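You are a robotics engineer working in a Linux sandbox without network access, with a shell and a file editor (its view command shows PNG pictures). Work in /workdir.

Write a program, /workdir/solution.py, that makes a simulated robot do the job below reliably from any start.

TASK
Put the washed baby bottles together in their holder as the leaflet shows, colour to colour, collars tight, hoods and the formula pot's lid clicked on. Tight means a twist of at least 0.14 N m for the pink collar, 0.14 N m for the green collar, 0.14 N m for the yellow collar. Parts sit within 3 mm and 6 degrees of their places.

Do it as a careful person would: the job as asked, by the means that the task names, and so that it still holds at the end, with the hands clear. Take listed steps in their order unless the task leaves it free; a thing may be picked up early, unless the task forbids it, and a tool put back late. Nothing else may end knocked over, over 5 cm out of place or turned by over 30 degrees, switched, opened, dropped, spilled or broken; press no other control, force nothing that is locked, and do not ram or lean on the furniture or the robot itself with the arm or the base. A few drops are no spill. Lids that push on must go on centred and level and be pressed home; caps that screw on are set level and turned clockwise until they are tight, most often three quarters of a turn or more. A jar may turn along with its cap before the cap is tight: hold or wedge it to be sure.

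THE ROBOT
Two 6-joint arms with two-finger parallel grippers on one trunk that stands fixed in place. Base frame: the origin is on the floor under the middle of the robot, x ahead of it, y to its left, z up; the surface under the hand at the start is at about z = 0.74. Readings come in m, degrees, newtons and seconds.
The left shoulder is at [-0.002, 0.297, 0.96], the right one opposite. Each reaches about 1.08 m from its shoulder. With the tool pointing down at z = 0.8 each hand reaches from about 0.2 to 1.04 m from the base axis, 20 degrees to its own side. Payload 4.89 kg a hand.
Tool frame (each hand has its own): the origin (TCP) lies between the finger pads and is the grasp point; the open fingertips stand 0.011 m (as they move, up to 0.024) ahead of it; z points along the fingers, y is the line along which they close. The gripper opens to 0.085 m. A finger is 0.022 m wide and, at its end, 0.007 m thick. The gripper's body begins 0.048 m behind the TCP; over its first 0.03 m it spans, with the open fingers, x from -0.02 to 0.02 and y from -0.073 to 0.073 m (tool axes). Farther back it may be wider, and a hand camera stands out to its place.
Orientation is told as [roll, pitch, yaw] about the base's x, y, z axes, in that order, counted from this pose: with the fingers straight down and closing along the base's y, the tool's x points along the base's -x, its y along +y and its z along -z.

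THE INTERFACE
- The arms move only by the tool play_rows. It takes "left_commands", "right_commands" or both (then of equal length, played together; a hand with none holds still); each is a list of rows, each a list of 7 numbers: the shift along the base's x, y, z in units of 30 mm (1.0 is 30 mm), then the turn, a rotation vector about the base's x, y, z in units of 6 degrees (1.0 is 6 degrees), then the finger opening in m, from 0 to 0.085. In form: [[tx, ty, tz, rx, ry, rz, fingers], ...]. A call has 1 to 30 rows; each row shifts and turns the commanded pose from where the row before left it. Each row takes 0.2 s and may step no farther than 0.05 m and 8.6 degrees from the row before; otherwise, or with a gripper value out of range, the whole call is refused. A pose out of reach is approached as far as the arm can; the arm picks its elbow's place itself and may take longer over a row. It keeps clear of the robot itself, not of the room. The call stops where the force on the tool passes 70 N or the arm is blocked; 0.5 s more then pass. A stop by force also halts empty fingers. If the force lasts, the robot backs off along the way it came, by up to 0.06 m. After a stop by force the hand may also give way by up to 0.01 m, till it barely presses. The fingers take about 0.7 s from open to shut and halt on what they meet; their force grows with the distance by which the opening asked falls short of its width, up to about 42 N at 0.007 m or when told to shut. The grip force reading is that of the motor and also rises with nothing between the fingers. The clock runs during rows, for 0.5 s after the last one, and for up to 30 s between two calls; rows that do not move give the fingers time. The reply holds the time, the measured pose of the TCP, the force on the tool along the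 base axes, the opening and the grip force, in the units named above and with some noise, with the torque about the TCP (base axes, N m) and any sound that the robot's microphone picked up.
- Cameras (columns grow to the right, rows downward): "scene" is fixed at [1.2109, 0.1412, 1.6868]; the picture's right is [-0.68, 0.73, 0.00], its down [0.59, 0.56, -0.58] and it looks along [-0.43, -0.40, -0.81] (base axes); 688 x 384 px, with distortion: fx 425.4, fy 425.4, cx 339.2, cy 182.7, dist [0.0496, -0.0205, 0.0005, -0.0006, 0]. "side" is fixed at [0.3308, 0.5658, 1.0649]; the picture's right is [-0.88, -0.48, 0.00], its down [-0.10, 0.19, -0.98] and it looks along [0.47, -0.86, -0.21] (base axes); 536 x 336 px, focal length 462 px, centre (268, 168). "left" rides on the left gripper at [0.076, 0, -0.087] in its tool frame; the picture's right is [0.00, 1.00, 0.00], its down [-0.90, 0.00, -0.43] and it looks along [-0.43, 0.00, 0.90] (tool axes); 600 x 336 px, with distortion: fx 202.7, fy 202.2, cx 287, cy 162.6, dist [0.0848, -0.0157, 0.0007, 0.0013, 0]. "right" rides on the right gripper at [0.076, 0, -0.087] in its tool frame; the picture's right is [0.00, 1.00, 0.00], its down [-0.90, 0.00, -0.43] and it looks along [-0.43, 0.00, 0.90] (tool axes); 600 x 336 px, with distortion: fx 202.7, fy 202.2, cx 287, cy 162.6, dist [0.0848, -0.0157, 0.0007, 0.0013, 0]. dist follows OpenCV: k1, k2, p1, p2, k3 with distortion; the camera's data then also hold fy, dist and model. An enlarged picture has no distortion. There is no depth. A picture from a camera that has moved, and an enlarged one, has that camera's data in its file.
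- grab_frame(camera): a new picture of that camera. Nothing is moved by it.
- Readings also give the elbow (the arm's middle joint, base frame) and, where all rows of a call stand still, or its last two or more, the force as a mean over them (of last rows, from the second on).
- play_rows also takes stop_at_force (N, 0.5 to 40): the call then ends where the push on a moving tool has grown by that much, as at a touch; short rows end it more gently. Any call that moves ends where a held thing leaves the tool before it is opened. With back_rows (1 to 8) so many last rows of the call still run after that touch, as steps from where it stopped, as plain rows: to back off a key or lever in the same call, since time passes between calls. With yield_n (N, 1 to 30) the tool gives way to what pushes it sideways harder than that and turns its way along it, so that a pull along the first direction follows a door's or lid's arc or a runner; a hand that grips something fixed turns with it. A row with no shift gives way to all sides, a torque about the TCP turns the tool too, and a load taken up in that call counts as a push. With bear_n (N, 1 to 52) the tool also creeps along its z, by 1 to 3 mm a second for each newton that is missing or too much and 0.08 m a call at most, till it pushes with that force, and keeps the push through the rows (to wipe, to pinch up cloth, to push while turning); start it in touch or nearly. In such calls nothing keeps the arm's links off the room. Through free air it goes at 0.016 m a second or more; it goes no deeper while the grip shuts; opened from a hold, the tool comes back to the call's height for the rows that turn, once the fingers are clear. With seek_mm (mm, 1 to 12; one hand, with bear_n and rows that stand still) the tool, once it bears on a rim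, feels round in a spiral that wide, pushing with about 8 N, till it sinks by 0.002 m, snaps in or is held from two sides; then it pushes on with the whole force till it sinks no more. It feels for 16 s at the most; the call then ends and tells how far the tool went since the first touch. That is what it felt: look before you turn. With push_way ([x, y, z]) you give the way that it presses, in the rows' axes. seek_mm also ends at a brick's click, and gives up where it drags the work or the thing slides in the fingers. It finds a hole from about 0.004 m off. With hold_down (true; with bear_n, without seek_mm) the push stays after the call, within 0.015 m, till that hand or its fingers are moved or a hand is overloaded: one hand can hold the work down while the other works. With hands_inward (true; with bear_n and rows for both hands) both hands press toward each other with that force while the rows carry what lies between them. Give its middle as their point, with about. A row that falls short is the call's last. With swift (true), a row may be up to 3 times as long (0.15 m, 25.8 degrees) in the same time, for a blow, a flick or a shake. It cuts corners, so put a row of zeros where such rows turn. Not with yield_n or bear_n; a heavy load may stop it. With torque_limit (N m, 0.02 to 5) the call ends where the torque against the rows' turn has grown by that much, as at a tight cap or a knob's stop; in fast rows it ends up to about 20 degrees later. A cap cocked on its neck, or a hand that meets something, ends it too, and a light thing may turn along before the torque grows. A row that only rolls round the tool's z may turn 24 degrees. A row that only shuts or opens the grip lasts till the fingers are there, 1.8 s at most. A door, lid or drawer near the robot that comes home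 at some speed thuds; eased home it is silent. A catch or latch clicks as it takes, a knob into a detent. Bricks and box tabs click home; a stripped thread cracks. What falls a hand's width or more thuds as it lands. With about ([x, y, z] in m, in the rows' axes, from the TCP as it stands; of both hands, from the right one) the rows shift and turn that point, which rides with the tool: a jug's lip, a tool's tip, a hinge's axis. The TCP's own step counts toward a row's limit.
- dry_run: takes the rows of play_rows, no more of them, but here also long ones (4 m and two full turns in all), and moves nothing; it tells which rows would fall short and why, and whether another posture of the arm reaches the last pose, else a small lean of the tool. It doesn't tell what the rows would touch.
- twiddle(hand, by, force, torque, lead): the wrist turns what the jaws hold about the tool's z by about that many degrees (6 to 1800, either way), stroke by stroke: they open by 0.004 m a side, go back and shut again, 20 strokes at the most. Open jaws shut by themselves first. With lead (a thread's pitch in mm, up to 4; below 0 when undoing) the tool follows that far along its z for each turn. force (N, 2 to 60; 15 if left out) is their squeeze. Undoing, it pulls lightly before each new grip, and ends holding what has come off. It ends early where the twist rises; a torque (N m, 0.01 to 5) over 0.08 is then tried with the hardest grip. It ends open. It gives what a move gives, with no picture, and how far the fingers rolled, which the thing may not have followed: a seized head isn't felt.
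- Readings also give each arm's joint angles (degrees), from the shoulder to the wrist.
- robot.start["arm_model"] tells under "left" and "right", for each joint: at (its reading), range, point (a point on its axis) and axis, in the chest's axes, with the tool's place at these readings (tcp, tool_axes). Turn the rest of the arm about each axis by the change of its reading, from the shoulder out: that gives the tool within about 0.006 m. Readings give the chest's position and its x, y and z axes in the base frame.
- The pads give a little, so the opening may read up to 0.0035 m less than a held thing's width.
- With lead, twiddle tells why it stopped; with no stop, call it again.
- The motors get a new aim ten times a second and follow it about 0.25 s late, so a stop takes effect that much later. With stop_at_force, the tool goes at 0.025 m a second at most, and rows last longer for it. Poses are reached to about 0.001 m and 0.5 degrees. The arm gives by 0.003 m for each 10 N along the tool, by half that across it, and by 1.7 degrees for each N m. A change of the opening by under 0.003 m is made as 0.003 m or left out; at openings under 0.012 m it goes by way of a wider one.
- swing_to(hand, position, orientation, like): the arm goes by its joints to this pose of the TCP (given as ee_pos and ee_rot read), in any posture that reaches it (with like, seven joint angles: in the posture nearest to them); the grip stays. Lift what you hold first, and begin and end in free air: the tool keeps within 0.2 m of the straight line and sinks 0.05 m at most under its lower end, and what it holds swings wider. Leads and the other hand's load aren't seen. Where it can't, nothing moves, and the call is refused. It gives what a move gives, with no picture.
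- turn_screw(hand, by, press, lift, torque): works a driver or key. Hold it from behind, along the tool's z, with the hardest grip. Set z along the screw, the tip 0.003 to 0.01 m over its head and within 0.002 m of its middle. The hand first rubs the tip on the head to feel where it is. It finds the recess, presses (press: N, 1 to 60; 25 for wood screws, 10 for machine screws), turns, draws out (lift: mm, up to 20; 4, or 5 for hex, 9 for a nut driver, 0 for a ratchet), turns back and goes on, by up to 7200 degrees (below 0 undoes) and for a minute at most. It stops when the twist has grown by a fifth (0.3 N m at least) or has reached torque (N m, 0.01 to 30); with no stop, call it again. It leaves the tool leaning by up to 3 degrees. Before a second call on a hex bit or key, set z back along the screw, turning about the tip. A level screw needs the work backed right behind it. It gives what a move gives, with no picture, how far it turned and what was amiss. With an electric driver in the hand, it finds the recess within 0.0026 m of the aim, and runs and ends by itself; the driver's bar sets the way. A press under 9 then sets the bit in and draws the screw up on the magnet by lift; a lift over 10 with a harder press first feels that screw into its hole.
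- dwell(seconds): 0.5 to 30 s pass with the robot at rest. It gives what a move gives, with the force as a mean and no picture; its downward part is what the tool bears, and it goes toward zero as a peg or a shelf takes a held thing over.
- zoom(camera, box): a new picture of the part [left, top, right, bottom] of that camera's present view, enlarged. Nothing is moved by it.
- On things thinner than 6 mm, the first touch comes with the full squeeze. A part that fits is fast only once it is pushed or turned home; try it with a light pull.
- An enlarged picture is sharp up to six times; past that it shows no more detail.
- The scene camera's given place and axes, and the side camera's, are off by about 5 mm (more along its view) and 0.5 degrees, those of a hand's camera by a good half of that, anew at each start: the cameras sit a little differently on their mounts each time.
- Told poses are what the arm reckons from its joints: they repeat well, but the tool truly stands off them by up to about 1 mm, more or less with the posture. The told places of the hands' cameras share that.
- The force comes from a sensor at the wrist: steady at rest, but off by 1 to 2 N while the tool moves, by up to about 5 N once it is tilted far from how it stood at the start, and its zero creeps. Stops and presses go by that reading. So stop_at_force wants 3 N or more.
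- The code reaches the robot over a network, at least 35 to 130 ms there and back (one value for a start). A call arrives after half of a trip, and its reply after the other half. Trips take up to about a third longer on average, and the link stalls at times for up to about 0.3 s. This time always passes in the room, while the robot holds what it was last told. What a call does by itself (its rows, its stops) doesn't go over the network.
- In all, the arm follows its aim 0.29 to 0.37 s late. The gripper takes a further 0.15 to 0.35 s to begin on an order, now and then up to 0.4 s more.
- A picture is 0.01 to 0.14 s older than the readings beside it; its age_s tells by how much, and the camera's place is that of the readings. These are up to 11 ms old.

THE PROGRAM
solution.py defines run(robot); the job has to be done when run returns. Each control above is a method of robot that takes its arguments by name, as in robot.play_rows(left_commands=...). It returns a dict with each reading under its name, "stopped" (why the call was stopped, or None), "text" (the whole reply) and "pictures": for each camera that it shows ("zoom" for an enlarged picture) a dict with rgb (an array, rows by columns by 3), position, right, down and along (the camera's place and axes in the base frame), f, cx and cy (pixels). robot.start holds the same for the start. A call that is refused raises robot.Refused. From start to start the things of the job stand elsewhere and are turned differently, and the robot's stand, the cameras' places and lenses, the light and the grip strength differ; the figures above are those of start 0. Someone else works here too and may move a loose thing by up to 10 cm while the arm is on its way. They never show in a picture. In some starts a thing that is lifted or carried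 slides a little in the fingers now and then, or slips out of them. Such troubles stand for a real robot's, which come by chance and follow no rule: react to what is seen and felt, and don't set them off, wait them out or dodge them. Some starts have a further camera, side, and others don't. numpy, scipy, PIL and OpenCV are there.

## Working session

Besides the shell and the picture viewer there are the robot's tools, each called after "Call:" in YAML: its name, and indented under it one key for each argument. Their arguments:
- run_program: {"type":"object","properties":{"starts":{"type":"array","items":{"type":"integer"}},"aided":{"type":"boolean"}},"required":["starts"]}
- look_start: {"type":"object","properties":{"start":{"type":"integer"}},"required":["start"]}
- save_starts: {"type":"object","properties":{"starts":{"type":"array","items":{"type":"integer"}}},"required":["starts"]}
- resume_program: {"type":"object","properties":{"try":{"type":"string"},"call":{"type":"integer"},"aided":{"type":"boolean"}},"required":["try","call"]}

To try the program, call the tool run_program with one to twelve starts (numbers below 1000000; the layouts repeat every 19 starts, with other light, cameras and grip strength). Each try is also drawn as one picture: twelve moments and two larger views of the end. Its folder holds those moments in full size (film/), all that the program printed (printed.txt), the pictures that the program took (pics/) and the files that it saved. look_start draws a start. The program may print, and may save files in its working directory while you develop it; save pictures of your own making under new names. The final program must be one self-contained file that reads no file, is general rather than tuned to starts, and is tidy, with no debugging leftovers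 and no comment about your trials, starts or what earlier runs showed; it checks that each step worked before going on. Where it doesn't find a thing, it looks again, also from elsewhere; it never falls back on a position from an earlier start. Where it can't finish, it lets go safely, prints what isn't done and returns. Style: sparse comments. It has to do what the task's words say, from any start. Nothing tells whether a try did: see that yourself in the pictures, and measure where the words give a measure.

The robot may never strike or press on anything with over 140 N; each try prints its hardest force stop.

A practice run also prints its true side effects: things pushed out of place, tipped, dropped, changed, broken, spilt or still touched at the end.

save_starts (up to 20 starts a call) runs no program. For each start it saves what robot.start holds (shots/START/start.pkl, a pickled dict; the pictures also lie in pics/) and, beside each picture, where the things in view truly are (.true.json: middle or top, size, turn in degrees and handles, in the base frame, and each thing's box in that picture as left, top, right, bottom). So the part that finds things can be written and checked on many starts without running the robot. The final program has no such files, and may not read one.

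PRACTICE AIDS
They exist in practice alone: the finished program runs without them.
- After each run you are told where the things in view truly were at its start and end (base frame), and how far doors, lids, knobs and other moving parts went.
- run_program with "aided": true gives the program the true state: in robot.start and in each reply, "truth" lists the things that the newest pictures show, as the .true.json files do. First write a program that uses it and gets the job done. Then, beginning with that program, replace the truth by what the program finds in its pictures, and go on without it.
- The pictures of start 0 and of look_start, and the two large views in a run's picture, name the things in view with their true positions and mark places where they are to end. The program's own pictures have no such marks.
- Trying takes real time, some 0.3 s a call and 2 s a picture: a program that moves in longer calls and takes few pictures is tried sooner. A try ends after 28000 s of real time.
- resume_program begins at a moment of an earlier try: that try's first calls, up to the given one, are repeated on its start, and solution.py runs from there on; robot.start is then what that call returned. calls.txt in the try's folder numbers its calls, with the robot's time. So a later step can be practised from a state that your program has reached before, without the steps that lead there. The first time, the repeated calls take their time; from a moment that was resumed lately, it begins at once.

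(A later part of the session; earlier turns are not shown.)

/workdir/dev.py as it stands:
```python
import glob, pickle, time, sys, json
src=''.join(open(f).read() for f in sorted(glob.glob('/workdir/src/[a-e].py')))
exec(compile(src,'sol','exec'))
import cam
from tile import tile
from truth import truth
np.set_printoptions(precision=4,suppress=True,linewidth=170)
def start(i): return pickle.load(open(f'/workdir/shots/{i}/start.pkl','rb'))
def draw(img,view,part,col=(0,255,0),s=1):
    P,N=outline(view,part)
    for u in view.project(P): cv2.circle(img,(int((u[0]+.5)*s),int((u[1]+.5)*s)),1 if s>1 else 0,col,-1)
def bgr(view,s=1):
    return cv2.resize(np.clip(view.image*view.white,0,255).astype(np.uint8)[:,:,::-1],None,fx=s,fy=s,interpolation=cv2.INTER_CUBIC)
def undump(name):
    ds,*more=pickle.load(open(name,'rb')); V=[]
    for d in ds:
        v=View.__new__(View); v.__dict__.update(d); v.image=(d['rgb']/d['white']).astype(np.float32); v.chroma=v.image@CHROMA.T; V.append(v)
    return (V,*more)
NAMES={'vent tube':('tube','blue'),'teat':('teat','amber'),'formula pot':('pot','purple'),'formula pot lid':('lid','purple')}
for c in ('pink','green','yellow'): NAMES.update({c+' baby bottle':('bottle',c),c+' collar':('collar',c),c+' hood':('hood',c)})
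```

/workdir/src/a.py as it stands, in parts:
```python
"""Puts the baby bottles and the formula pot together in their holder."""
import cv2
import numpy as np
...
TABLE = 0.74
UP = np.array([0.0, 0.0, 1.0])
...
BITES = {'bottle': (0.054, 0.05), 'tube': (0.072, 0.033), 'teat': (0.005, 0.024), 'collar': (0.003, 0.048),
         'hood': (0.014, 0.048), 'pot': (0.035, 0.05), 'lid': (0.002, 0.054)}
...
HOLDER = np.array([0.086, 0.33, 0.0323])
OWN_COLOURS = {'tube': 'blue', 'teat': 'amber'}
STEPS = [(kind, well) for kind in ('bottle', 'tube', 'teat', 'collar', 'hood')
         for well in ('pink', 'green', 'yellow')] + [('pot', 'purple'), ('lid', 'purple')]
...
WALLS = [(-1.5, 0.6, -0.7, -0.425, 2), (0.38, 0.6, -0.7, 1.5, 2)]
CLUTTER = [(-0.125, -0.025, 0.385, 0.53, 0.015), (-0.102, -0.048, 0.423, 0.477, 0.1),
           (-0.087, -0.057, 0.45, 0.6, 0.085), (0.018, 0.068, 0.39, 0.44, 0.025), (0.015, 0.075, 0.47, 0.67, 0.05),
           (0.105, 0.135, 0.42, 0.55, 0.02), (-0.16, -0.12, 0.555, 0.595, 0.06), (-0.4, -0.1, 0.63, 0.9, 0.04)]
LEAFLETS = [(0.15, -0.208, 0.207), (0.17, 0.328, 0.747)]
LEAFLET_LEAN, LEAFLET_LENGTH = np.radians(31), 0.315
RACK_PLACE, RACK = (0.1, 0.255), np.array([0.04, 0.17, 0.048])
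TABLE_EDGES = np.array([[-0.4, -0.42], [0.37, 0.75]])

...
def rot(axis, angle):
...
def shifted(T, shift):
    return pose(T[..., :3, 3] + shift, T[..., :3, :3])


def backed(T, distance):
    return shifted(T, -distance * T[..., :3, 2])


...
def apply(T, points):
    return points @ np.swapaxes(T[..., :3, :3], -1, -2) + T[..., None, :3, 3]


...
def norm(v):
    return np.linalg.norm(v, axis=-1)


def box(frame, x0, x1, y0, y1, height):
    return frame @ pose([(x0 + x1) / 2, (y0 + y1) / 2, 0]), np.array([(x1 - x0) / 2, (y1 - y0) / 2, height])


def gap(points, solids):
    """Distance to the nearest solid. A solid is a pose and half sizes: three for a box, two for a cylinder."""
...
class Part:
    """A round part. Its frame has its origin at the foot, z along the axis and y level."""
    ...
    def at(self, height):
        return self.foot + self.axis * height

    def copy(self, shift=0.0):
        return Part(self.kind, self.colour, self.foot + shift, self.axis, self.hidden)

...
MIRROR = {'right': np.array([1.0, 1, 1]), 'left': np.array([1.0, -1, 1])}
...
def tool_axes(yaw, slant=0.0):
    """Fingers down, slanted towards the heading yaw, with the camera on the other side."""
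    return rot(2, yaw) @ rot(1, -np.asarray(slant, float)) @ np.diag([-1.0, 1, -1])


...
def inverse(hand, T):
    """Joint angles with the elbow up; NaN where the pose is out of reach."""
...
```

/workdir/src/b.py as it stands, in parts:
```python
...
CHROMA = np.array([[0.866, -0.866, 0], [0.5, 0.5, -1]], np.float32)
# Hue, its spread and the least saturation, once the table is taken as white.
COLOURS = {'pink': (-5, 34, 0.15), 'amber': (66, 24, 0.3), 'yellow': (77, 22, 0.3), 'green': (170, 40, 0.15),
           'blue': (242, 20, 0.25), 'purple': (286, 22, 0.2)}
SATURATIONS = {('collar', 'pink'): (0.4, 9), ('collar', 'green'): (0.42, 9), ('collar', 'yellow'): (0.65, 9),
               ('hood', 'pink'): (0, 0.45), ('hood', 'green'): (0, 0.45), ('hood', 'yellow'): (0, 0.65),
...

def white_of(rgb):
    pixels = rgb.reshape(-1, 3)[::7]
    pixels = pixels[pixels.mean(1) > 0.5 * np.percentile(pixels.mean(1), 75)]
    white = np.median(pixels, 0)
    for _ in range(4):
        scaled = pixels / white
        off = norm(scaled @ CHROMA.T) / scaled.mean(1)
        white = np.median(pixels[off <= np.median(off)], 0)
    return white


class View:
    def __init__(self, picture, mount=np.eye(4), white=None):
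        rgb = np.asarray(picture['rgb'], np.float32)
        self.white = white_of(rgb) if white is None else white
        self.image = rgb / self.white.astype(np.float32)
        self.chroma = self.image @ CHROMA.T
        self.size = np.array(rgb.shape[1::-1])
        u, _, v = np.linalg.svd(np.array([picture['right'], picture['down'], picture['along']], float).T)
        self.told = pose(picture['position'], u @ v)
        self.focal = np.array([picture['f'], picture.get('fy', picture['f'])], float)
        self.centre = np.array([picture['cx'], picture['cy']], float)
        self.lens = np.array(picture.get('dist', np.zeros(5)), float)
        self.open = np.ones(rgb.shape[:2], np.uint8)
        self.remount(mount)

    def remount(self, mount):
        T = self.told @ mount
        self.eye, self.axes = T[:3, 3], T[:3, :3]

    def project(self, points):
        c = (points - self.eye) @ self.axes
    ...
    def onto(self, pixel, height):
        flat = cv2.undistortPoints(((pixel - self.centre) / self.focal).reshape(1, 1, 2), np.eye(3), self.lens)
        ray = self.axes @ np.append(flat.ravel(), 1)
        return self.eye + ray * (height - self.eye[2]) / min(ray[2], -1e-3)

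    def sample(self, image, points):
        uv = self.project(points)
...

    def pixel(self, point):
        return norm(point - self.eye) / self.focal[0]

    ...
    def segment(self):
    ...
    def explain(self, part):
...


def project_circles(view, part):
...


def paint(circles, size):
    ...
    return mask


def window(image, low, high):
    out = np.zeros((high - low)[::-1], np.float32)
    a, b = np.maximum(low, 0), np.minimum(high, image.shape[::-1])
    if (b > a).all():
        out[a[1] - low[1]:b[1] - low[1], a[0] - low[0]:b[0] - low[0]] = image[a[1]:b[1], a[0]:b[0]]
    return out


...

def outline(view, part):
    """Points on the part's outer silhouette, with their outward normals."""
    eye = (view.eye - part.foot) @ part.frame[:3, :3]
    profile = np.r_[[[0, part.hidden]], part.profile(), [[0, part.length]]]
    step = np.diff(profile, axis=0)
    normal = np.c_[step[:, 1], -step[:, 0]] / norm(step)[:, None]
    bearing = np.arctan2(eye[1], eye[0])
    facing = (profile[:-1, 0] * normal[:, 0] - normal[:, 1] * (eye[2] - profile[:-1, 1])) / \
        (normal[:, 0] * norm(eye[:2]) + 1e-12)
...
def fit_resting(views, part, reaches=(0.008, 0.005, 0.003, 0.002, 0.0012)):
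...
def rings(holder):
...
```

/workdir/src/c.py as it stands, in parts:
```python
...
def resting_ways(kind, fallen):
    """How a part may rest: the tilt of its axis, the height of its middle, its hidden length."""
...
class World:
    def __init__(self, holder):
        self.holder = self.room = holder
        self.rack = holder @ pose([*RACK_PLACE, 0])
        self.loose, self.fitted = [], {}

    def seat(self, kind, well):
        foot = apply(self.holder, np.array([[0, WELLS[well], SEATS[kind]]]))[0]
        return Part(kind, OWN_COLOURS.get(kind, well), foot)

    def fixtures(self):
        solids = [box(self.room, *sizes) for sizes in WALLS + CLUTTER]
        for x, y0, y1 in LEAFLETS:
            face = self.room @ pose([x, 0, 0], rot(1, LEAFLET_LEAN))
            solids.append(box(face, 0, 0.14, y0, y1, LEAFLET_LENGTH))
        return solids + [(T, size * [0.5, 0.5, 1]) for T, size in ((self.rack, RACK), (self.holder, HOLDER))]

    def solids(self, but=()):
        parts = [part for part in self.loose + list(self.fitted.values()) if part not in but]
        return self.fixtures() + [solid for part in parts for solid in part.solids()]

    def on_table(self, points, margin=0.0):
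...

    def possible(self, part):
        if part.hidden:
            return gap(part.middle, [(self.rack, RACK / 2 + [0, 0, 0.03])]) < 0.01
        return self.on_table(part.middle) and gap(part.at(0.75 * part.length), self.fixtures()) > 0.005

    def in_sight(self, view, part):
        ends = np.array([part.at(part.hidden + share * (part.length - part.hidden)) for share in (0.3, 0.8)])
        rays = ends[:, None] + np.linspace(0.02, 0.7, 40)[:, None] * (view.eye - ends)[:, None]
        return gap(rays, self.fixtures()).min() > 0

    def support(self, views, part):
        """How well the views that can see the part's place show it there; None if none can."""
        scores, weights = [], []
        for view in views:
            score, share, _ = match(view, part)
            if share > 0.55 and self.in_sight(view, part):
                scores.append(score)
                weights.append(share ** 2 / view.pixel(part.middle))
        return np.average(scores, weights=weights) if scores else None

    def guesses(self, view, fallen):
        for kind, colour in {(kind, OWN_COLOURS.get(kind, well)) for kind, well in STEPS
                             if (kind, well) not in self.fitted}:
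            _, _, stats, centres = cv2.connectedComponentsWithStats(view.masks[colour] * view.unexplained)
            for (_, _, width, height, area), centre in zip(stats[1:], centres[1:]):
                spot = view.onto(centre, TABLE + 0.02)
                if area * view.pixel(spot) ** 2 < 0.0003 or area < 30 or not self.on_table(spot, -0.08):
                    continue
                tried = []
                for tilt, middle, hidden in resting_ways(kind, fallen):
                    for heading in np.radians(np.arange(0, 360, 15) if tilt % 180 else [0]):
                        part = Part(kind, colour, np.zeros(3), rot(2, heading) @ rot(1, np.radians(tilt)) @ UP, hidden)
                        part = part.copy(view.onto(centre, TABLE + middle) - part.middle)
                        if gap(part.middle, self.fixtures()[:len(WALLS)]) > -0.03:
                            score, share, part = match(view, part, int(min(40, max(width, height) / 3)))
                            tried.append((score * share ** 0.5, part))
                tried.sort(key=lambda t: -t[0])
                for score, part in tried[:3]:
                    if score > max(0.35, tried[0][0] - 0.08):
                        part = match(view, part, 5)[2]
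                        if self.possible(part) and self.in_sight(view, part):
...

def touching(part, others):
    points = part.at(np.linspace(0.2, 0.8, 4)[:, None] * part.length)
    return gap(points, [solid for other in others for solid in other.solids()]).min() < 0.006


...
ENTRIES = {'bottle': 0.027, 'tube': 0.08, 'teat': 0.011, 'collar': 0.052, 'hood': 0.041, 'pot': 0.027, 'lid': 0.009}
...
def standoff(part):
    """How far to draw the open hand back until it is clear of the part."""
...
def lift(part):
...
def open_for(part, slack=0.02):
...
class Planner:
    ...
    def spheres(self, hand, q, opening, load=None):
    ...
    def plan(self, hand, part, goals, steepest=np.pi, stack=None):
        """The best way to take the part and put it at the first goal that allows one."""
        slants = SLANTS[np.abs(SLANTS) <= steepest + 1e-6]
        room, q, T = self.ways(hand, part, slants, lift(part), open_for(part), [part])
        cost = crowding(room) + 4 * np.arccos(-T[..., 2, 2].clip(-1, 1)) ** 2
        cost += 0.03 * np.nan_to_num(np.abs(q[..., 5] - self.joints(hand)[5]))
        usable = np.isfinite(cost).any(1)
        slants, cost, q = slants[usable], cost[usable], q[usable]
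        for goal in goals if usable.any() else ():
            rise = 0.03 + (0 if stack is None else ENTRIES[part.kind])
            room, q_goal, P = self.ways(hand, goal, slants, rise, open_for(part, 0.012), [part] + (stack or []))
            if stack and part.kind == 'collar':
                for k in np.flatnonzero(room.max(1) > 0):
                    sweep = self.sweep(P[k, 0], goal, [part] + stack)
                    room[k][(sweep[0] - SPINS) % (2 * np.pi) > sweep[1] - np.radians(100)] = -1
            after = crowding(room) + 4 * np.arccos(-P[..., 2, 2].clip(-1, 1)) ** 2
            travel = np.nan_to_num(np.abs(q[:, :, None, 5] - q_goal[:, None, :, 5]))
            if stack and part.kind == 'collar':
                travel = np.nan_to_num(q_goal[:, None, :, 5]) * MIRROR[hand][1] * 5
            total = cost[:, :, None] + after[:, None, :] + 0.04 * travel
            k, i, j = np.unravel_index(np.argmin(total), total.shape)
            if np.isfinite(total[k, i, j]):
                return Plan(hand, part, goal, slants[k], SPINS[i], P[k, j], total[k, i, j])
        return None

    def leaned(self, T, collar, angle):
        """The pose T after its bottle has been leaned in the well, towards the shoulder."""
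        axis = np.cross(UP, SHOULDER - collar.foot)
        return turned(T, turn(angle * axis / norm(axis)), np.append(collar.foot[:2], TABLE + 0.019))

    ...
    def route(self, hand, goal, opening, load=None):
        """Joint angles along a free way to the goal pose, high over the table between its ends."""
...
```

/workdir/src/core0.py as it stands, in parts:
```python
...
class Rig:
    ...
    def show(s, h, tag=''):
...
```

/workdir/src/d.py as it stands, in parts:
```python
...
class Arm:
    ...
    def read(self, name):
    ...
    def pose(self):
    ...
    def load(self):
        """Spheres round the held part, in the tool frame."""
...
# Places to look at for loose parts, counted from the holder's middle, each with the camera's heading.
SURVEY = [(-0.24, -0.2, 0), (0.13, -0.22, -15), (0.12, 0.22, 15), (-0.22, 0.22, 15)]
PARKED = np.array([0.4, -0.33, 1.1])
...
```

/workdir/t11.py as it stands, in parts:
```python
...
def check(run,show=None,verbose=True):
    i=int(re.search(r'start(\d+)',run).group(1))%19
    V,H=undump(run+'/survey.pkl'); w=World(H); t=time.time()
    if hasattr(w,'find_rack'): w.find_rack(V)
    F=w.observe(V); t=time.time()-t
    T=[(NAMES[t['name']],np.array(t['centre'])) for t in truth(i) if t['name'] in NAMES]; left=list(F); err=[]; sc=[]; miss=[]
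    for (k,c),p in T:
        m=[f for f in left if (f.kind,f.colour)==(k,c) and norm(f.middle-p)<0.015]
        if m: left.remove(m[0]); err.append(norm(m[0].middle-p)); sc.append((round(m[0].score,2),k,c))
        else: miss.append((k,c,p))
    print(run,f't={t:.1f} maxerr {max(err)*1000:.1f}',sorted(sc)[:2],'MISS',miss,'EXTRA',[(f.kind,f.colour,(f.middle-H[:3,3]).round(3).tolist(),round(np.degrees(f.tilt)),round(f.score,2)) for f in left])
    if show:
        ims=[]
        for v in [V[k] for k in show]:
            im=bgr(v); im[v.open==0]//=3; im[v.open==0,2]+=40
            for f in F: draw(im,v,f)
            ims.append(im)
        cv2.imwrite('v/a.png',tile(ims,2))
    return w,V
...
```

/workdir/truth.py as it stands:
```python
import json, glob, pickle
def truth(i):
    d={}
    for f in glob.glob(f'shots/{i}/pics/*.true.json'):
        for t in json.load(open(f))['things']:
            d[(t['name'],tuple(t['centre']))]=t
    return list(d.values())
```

View /workdir/v/a.png

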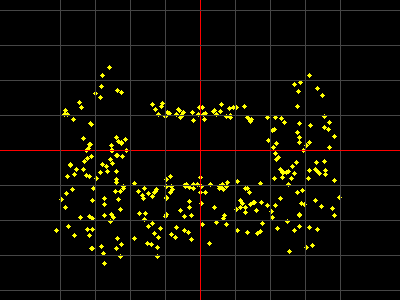

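```bash
cd /workdir; python3 - <<'EOF'
import re
def sub(f,a,b,n=1):
    s=open(f).read(); assert s.count(a)>=1,(f,a); open(f,'w').write(s.replace(a,b) if n==0 else s.replace(a,b,n))
def between_(f,a,b,new):
    s=open(f).read(); i=s.index(a); j=s.index(b,i); open(f,'w').write(s[:i]+new+s[j:])
between_('src/b.py',"SATURATIONS = {","def white_of","""# Collars are deeper in colour than this, the other parts of their colour paler.
DEEP = {'pink': 0.335, 'green': 0.35, 'yellow': 0.515, 'amber': 0.52}


""")
between_('src/b.py',"def window(","def outline","""def window(image, low, high, stride):
    out = np.zeros((high - low)[::-1] * stride, np.float32)
    low, high = low * stride, high * stride
    a, b = np.maximum(low, 0), np.minimum(high, image.shape[::-1])
    if (b > a).all():
        out[a[1] - low[1]:b[1] - low[1], a[0] - low[0]:b[0] - low[0]] = image[a[1]:b[1], a[0]:b[0]]
    return np.ascontiguousarray(out[::stride, ::stride])


def match(view, part, search=2):
    \"\"\"Slides the part's silhouette over its colour: the best score, the share in sight, the part moved there.\"\"\"
    circles = project_circles(view, part)
    if (circles.max((0, 1)) < 0).any() or (circles.min((0, 1)) > view.size).any() or np.ptp(circles, axis=(0, 1)).max() > 400:
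        return 0.0, 0.0, part
    stride = max(1, int(np.ptp(circles, axis=(0, 1)).min() / 18), search // 8)
    circles, search, cell = circles / stride, -(-search // stride), stride * view.pixel(part.middle)
    band = int(max(2, 0.005 / cell))
    low, high = circles.min((0, 1)).astype(int) - band - 1, circles.max((0, 1)).astype(int) + band + 2
    inner = paint(circles - low, high - low).astype(np.float32)
    outer = cv2.dilate(inner, cv2.getStructuringElement(cv2.MORPH_ELLIPSE, (2 * band + 1,) * 2)) - inner
    if part.kind == 'collar' and abs(part.axis[2]) > 0.9:
        bore = circles[-1 if part.axis[2] > 0 else 0] - low
        cv2.fillConvexPoly(inner, np.round(bore.mean(0) + 0.65 * (bore - bore.mean(0))).astype(np.int32), 0)
    known = window(view.unexplained, low - search, high + search, stride)
    colour = window(view.masks[part.colour], low - search, high + search, stride) * known
    filled, seen, spilt, around = (cv2.matchTemplate(image, template, cv2.TM_CCORR)
                                   for template in (inner, outer) for image in (colour, known))
    share = np.abs(seen) / max(inner.sum(), 1)
    score = filled / (seen + 1) - spilt / (around + 1)
    row, column = np.unravel_index(np.argmax(score * np.sqrt(share)), score.shape)
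    shift, best = np.array([column, row]) - search, float(score[row, column])
    inside = inner * colour[row:row + inner.shape[0], column:column + inner.shape[1]] > 0
    if part.colour in DEEP and inside.any():
        deeper = np.median(window(view.saturation, low + shift, high + shift, stride)[inside]) - DEEP[part.colour]
        best -= np.clip(5 * (-deeper if part.kind == 'collar' else deeper), 0, 0.3)
    moved = view.onto(view.project(part.middle) + shift * stride, part.middle[2])
    return best, float(share[row, column]), part.copy(moved - part.middle)


""")
sub('src/b.py',"'amber': (66, 24, 0.3), 'yellow': (77, 22, 0.3)","'amber': (66, 22, 0.27), 'yellow': (78, 20, 0.27)")
sub('src/b.py',"'pink': (-5, 34, 0.15)","'pink': (1, 36, 0.14)")
sub('src/b.py',"'green': (170, 40, 0.15)","'green': (171, 42, 0.14)")
between_('src/b.py',"def white_of","        self.image =","""class View:
    def __init__(self, picture, mount=np.eye(4), white=None):
        rgb = np.asarray(picture['rgb'], np.float32)
        self.size = np.array(rgb.shape[1::-1])
        u, _, v = np.linalg.svd(np.array([picture['right'], picture['down'], picture['along']], float).T)
        self.told = pose(picture['position'], u @ v)
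        self.focal = np.array([picture['f'], picture.get('fy', picture['f'])], float)
        self.centre = np.array([picture['cx'], picture['cy']], float)
        self.lens = np.array(picture.get('dist', np.zeros(5)), float)
        self.open = np.ones(rgb.shape[:2], np.uint8)
        self.remount(mount)
        self.white = self.table_colour(rgb) if white is None else white
""")
between_('src/b.py',"        self.size = np.array(rgb.shape[1::-1])\n        u, _, v = np.linalg.svd(np.array([picture['right'], picture['down'], picture['along']], float).T)\n        self.told = pose(picture['position'], u @ v)\n        self.focal = np.array([picture['f'], picture.get('fy', picture['f'])], float)\n        self.centre = np.array([picture['cx'], picture['cy']], float)\n        self.lens = np.array(picture.get('dist', np.zeros(5)), float)\n        self.open = np.ones(rgb.shape[:2], np.uint8)\n        self.remount(mount)\n\n","    def remount","""
    def table_colour(self, rgb):
        x, y = np.meshgrid(np.arange(0.45, 0.8, 0.006), np.arange(-0.55, 0.2, 0.006))
        points = np.c_[x.ravel(), y.ravel(), np.full(x.size, TABLE)]
        pixels = np.stack([self.sample(rgb[..., k], points) for k in range(3)], -1)
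        pixels = pixels[pixels.min(1) > 0] if pixels.any() else rgb.reshape(-1, 3) + 1
        pixels = pixels[pixels.mean(1) >= 0.6 * np.percentile(pixels.mean(1), 80)]
        white = np.median(pixels, 0)
        for _ in range(3):
            off = norm((pixels / white) @ CHROMA.T)
            white = np.median(pixels[off <= np.percentile(off, 70)], 0)
        return white

""")
sub('src/a.py',"[0.37, 0.75]","[0.37, 0.56]")
between_('src/c.py',"    def possible(","def touching","""    def possible(self, part):
        if part.hidden:
            return gap(part.middle, [(self.rack, RACK / 2 + [0, 0, 0.03])]) < 0.01
        if part.kind == 'tube':
            return self.on_table(part.middle) and gap(part.middle, self.fixtures()) > -0.002
        return self.on_table(part.middle) and gap(np.append(part.middle[:2], TABLE + 0.01), self.fixtures()) > 0.005

    def in_sight(self, view, part):
        ends = part.at(part.hidden + np.array([[0.4], [0.8]]) * (part.length - part.hidden))
        rays = ends[:, None] + np.linspace(0.03, 0.7, 40)[:, None] * (view.eye - ends)[:, None]
        return gap(rays, self.fixtures()).min() > 0

    def support(self, views, part):
        \"\"\"How well the part shows in the views that can see its place (None if none can), and those views.\"\"\"
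        scores, weights, seeing = [], [], []
        for view in views:
            score, share, _ = match(view, part)
            if share > 0.55 and self.in_sight(view, part):
                scores.append(score)
                weights.append(share ** 3 / view.pixel(part.middle))
                seeing.append(view)
        return np.average(scores, weights=weights) if scores else None, seeing

    def guesses(self, view, wanted, fallen):
        for kind, colour in wanted:
            _, _, stats, centres = cv2.connectedComponentsWithStats(view.masks[colour] * view.unexplained)
            for (_, _, width, height, area), centre in zip(stats[1:], centres[1:]):
                if area < 30 or area * view.pixel(view.onto(centre, TABLE)) ** 2 < 0.0003:
                    continue
                tried = []
                for tilt, middle, hidden in resting_ways(kind, fallen):
                    spot = view.onto(centre, TABLE + middle)
                    if not self.on_table(spot, -0.03) or gap(spot, self.fixtures()) < -0.022:
                        continue
                    for heading in np.radians(np.arange(0, 360, 15) if tilt % 180 else [0]):
                        part = Part(kind, colour, np.zeros(3), rot(2, heading) @ rot(1, np.radians(tilt)) @ UP, hidden)
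                        score, share, part = match(view, part.copy(spot - part.middle), int(max(width, height) / 3))
                        tried.append((score * share ** 0.5, part))
                tried.sort(key=lambda t: -t[0])
                for score, part in tried[:3]:
                    if score > max(0.3, tried[0][0] - 0.08):
                        part = match(view, part, 5)[2]
                        if self.possible(part) and self.in_sight(view, part):
                            yield fit_resting([view], part)[0] if abs(part.axis[2]) < 0.9 else part

    def observe(self, views):
        \"\"\"Brings the list of loose parts up to date with these views, and returns the parts that they show.\"\"\"
        for view in views:
            view.segment()
            for part in list(self.fitted.values()) + rings(self.holder):
                view.explain(part)
        scores = [self.support(views, part)[0] for part in self.loose]
        known = [part for part, score in zip(self.loose, scores) if score is None or score > 0.35]
        needed = Counter((kind, OWN_COLOURS.get(kind, well)) for kind, well in STEPS if (kind, well) not in self.fitted)
        found = []

        def accept(guesses, enough):
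            for score, part in sorted(((self.support(views, g)[0] or 0, g) for g in guesses), key=lambda g: -g[0]):
                if score > enough and not touching(part, found):
                    score, seeing = self.support(views, part)
                    if seeing and score > enough:
                        found.append(fit_resting(seeing, part)[0])
                        found[-1].score = score
                        for view in views:
                            view.explain(found[-1])

        def missing(others=()):
            return sorted(needed - Counter((part.kind, part.colour) for part in found + list(others)))

        accept(known, 0.75)
        for view in views:
            accept(list(self.guesses(view, missing(), False)), 0.75)
        accept([g for view in views for g in self.guesses(view, missing(), False)], 0.62)
        known = [part for part in known if not touching(part, found)]
        accept([g for view in views for g in self.guesses(view, missing(known), True)], 0.5)
        spare = needed - Counter((part.kind, part.colour) for part in found)
        self.loose = found + [part for part in known if spare[part.kind, part.colour] and not touching(part, found)]
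        return found


""")
sub('src/c.py',"""        self.loose, self.fitted = [], {}
""","""        self.loose, self.fitted = [], {}
        self.furniture = [box(holder, *sizes) for sizes in WALLS + CLUTTER] + [
            box(holder @ pose([x, 0, 0], rot(1, LEAFLET_LEAN)), 0, 0.14, y0, y1, LEAFLET_LENGTH) for x, y0, y1 in LEAFLETS]
""")
between_('src/c.py',"        solids = [box(self.room","    def solids","""        return self.furniture + [(T, size * [0.5, 0.5, 1]) for T, size in ((self.rack, RACK), (self.holder, HOLDER))]

""")
sub('src/a.py',"import cv2","from collections import Counter\n\nimport cv2")
sub('src/d.py',"SURVEY = [(-0.24, -0.2, 0), (0.13, -0.22, -15), (0.12, 0.22, 15), (-0.22, 0.22, 15)]","SURVEY = [(-0.2, -0.15, 0), (-0.03, -0.27, -90), (0.12, -0.22, -15), (0.12, 0.22, 15), (-0.03, 0.28, 75), (-0.2, 0.17, 15)]")
EOF
cat > ed.py <<'EOF'
def sub(f,a,b):
    f='/workdir/src/'+f+'.py'; s=open(f).read(); assert s.count(a)==1,(f,a,s.count(a)); open(f,'w').write(s.replace(a,b))
def span(f,a,b,new):
    f='/workdir/src/'+f+'.py'; s=open(f).read(); assert s.count(a)==1,(f,a,s.count(a)); i=s.index(a); j=s.index(b,i) if b else len(s); open(f,'w').write(s[:i]+new+s[j:])
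EOF
sed -i 's/round(m\[0\].score,2)/round(float(m[0].score),2)/; s/round(f.score,2)/round(float(f.score),2)/' t11.py
python3 t11.py | cut -c1-500 | grep -v '^$' | head -16
```

```text
runs/024_start7 t=3.4 maxerr 2.9 [(0.65, 'collar', 'pink'), (0.68, 'tube', 'blue')] MISS [] EXTRA [('lid', 'purple', [0.188, -0.29, 0.007], 0, 0.92)]
runs/024_start17 t=2.9 maxerr 2.2 [(0.73, 'teat', 'amber'), (0.77, 'bottle', 'yellow')] MISS [('bottle', 'pink', array([ 0.591, -0.5  ,  0.795]))] EXTRA [('lid', 'purple', [-0.033, -0.235, 0.007], 0, 0.92), ('bottle', 'pink', [-0.064, -0.376, 0.025], 90, 0.54)]
Sat Dec 26 10:57:09 2026    v/prof
         1769427 function calls (1769424 primitive calls) in 3.092 seconds
   Ordered by: cumulative time
   List reduced from 326 to 16 due to restriction <16>
   ncalls  tottime  percall  cumtime  percall filename:lineno(function)
        1    0.000    0.000    3.092    3.092 {built-in method builtins.exec}
        1    0.001    0.001    3.092    3.092 <string>:1(<module>)
        1    0.007    0.007    3.091    3.091 /workdir/t11.py:3(check)
        1    0.001    0.001    2.947    2.947 sol:596(observe)
     1559    0.065    0.000    1.640    0.001 sol:343(match)
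       82    0.014    0.000    1.599    0.019 sol:574(guesses)
       11    0.000    0.000    1.182    0.107 sol:607(accept)
     6630    0.002    0.000    1.036    0.000 sol:359(<genexpr>)
     5304    1.034    0.000    1.034    0.000 {matchTemplate}
```

```bash
cd /workdir; python3 - <<'EOF'
from ed import *
sub('c',"""    def leaned(self""","""    def fitting(self, part, well):
        \"\"\"How the right hand can bring the part straight to its seat.\"\"\"
        steepest = np.radians(55 if part.kind == 'tube' else 20)
        return self.plan('right', part, [self.world.seat(part.kind, well)], steepest, self.world.stack(well))

    def free_places(self, part, well):
        \"\"\"Open places on the table, handiest first, from which the part can be fitted.\"\"\"
        x, y = np.meshgrid(np.arange(0.36, 0.92, 0.02), np.arange(-0.5, 0.2, 0.02))
        spots = np.c_[x.ravel(), y.ravel(), np.full(x.size, TABLE + 0.01)]
        spots = spots[self.world.on_table(spots, 0.07)]
        room = gap(spots, self.world.solids([part]))
        merit = np.minimum(room, 0.09) - 0.08 * norm(spots[:, :2] - [0.58, -0.15])
        merit[room < (0.06 if part.kind == 'tube' else 0.045)] = -np.inf
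        upturned = part.axis[2] < -0.5
        for _ in range(14):
            if np.isinf(merit.max()):
                return
            spot = spots[np.argmax(merit)]
            merit[norm(spots - spot) < 0.05] = -np.inf
            tilt, middle, _ = resting_ways(part.kind, True)[1 if upturned else 0]
            for heading in np.radians(np.arange(0, 360, 45) if tilt else [0]):
                goal = Part(part.kind, part.colour, np.zeros(3), rot(2, heading) @ rot(1, np.radians(tilt)) @ UP)
                goal = goal.copy(np.append(spot[:2], TABLE + middle) - goal.middle)
                if upturned or self.fitting(goal, well):
                    yield goal

    def staging(self, part, well):
        \"\"\"How either hand can set the part down where it is easier to take.\"\"\"
        for hand in MIRROR:
            plan = self.plan(hand, part, self.free_places(part, well))
            if plan:
                return plan
        return None

    def leaned(self""")
sub('c',"""    def fixtures(self):""","""    def stack(self, well):
        return [part for (_, where), part in self.fitted.items() if where == well]

    def fixtures(self):""")
sub('c',"            if stack and part.kind == 'collar':\n                for k","            if stack and part.kind == 'collar' and (room > 0).any():\n                for k")
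EOF
cat > t13.py <<'EOF'
from dev import *
Hs=pickle.load(open('v/H.pkl','rb'))
LIDS={0:(1.076,-0.581)}
def world(i):
    H=Hs[i].copy(); H[:3,:3]=np.eye(3); H[0,3]=round((H[0,3]-0.008)/0.05)*0.05+0.007; H[1,3]=round((H[1,3]+0.005)/0.05)*0.05-0.0035
    w=World(H)
    for t in truth(i):
        k,c=NAMES[t['name']]; ax=rot(2,np.radians(t['yaw']-90))@rot(1,np.radians(t['tilt']))@UP
        p=Part(k,c,np.zeros(3),ax,0.05 if k=='tube' and t['tilt']<20 else 0); w.loose.append(p.copy(np.array(t['centre'])-p.middle))
    if i in LIDS: w.loose.append(Part('lid','purple',[*LIDS[i],TABLE]))
    return w
def sim(i):
    w=world(i); Q={h:inverse(h,pose(PARKED*MIRROR[h]+[0,0.06*(h=='left'),0],tool_axes(0))) for h in MIRROR}; Q0=dict(Q)
    pl=Planner(w,lambda h:Q[h]); out=[]; t=time.time()
    def run(plan,rise):
        h=plan.hand; part=plan.part; G=plan.grasp
        for o in MIRROR:
            if o!=h: Q[o]=Q0[o]
        try:
            pl.route(h,backed(G,standoff(part)),open_for(part)); Q[h]=inverse(h,shifted(G,UP*lift(part)))
            w.loose.remove(part); S=part.spheres(); load=np.c_[apply(np.linalg.inv(G)@part.frame,S[:,:3]),S[:,3]]
            pl.route(h,shifted(plan.place,UP*rise),BITES[part.kind][1],load)
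        except Trouble as e:
            out.append(f'ROUTE!{part.kind}')
            if part in w.loose: w.loose.remove(part)
        Q[h]=inverse(h,backed(plan.place,standoff(part)))
        if h=='left': Q[h]=Q0[h]
    for kind,well in STEPS:
        goal=w.seat(kind,well); parts=[p for p in w.loose if (p.kind,p.colour)==(kind,goal.colour)]
        if not parts: continue
        plans=[p for p in (pl.fitting(p,well) for p in parts) if p]
        if not plans:
            st=next((s for s in (pl.staging(p,well) for p in parts) if s),None)
            if not st: out.append(f'FAIL!{kind}{well[0]}{(parts[0].middle-w.holder[:3,3])[:2].round(2)}'); w.loose.remove(parts[0]); w.fitted[kind,well]=goal; continue
            out.append(f'[{st.hand[0]}{np.degrees(st.slant):.0f}/{st.cost:.0f}]'); run(st,0.03); w.loose.append(st.goal); plans=[pl.fitting(st.goal,well)]
        p=min(plans,key=lambda p:p.cost); run(p,0.03+ENTRIES[kind]); w.fitted[kind,well]=goal
        out.append(f'{kind[:2]}{np.degrees(p.slant):.0f}'+(f'/{p.cost:.1f}' if p.cost>(5.5 if kind=='tube' else 1.2) else ''))
    print(i,f'{time.time()-t:.0f}s',' '.join(out),flush=True)
if __name__=='__main__':
    for i in map(int,sys.argv[1:]): sim(i)
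EOF
(OMP_NUM_THREADS=1 python3 t13.py 0 1 2 3 4 5 6 7 8 9 > v/o1.txt 2>&1 &  OMP_NUM_THREADS=1 python3 t13.py 10 11 12 13 14 15 16 17 18 > v/o2.txt 2>&1; wait); cat v/o1.txt v/o2.txt
```

```text
0 3s bo0 bo0 [r35/3] bo0 tu-40 tu45 [r-95/1] tu55 te0 te0 te0 co-5 co-20 co0 ho0 ho0 ho0 po-15 [r45/6] ROUTE!lid li-5
1 3s [r25/2] bo0 bo0 bo0 tu-55 [r75/0] tu50 FAIL!tubey[0.18 0.28] te0 te0 te0 co-5 co-5 co0 ho0 ho0 ho0 po10
2 2s bo15 bo0 bo0 tu50 tu55 FAIL!tubey[0.17 0.22] te0 te0 te-5 co-5 co0 co0 ho0 ho0 ho0 [r30/3] po0
3 2s bo0 bo0 bo0 tu40 FAIL!tubeg[-0.08  0.37] FAIL!tubey[0.15 0.28] te0 te5 te-15 co-5 co0 co0 ho-5 ho0 ho0 po-20/2.2
4 3s bo0 bo0 bo0 tu45 tu40 tu-50/5.6 te0 te0 [r-30/2] te0 co-5 co-15 co0 ho-10 ho0 ho0 po-15
5 3s bo0 bo0 bo0 tu-45 tu-40 tu-50 te0 te0 te0 co-5 co-5 co0 [r-30/2] ho0 ho0 ho0 po-20/1.7
6 3s bo0 bo0 bo0 tu45 tu-45 [r80/0] tu55 te0 te0 te0 co-5 [r-30/2] co-5 co0 ho0 ho0 ho0 [r-30/2] po0
7 5s bo20/1.9 [r25/2] bo0 bo0 tu40 FAIL!tubeg[0.17 0.23] FAIL!tubey[0.02 0.22] te10 te5 te0 FAIL!collarp[-0.28  0.28] FAIL!collarg[-0.05 -0.24] [r25/2] co0 ho15 FAIL!hoodg[0.09 0.09] ho0 po0
8 2s bo0 bo0 bo0 [r90/1] tu55 FAIL!tubeg[0.22 0.27] FAIL!tubey[-0.04  0.37] te0 te0 te5 co-5 [r-30/2] co-5 co0 ho-10 ho0 ho0 po0
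9 3s [r30/2] bo0 bo0 bo0 tu45 tu-40 [r-95/1] tu40 te0 te5 te10 co-5 co-5 co0 ho-15 ho0 ho0 po0
10 2s bo0 bo0 bo0 tu-55/5.8 [r85/1] tu40 FAIL!tubey[0.03 0.21] te0 te0 te-5 co-5 co0 co-15 ho-15 ho0 ho0 po0
11 2s bo20/1.3 bo0 bo0 tu40 [r85/1] tu45 FAIL!tubey[0.08 0.31] te0 te0 [r-40/5] te0 co-5 co-20 co-5 ho0 ho0 ho0 po0
12 3s bo20/1.8 bo0 bo0 tu40 [r85/0] tu45 FAIL!tubey[0.11 0.38] te0 te0 ROUTE!teat te-10 co-5 co-5 co0 ho-15 ho0 ho0 [r-35/3] po0
13 2s bo0 bo0 bo0 tu45 [r-85/1] tu50 [r85/0] tu50 te0 te10 te20/1.6 co-5 co-5 co0 ho0 ho0 ho5 po-20/1.8
14 3s bo10 bo0 bo0 tu-40 tu-40 [r80/1] tu55/5.5 te0 te0 [r30/2] te0 co-5 co0 co0 ho-5 ho0 ho0 po-5
15 3s bo0 bo0 bo0 tu40 ROUTE!tube tu30 [r90/1] tu40 te0 te0 [r-30/2] te0 co-5 co-5 co0 ho-10 ho0 ho0 po-5
16 2s bo20/1.6 bo0 bo0 tu-40 FAIL!tubeg[0.16 0.29] FAIL!tubey[0.11 0.04] te0 te0 te5 co-5 co0 co20 ho0 ho0 ho0 po0
17 4s [r25/2] bo0 bo-10 bo0 tu0 [r80/0] tu50 [r80/0] tu50 te0 te5 [r35/3] te0 co-5 co-5 co-5 [r-35/3] ho0 ho0 [l10/1] ho0 po10
18 2s bo0 bo0 bo0 tu45 tu-50 FAIL!tubey[-0.    0.21] te0 te0 te0 co-5 co0 co-5 ho0 ho0 ho-5 po-15
```

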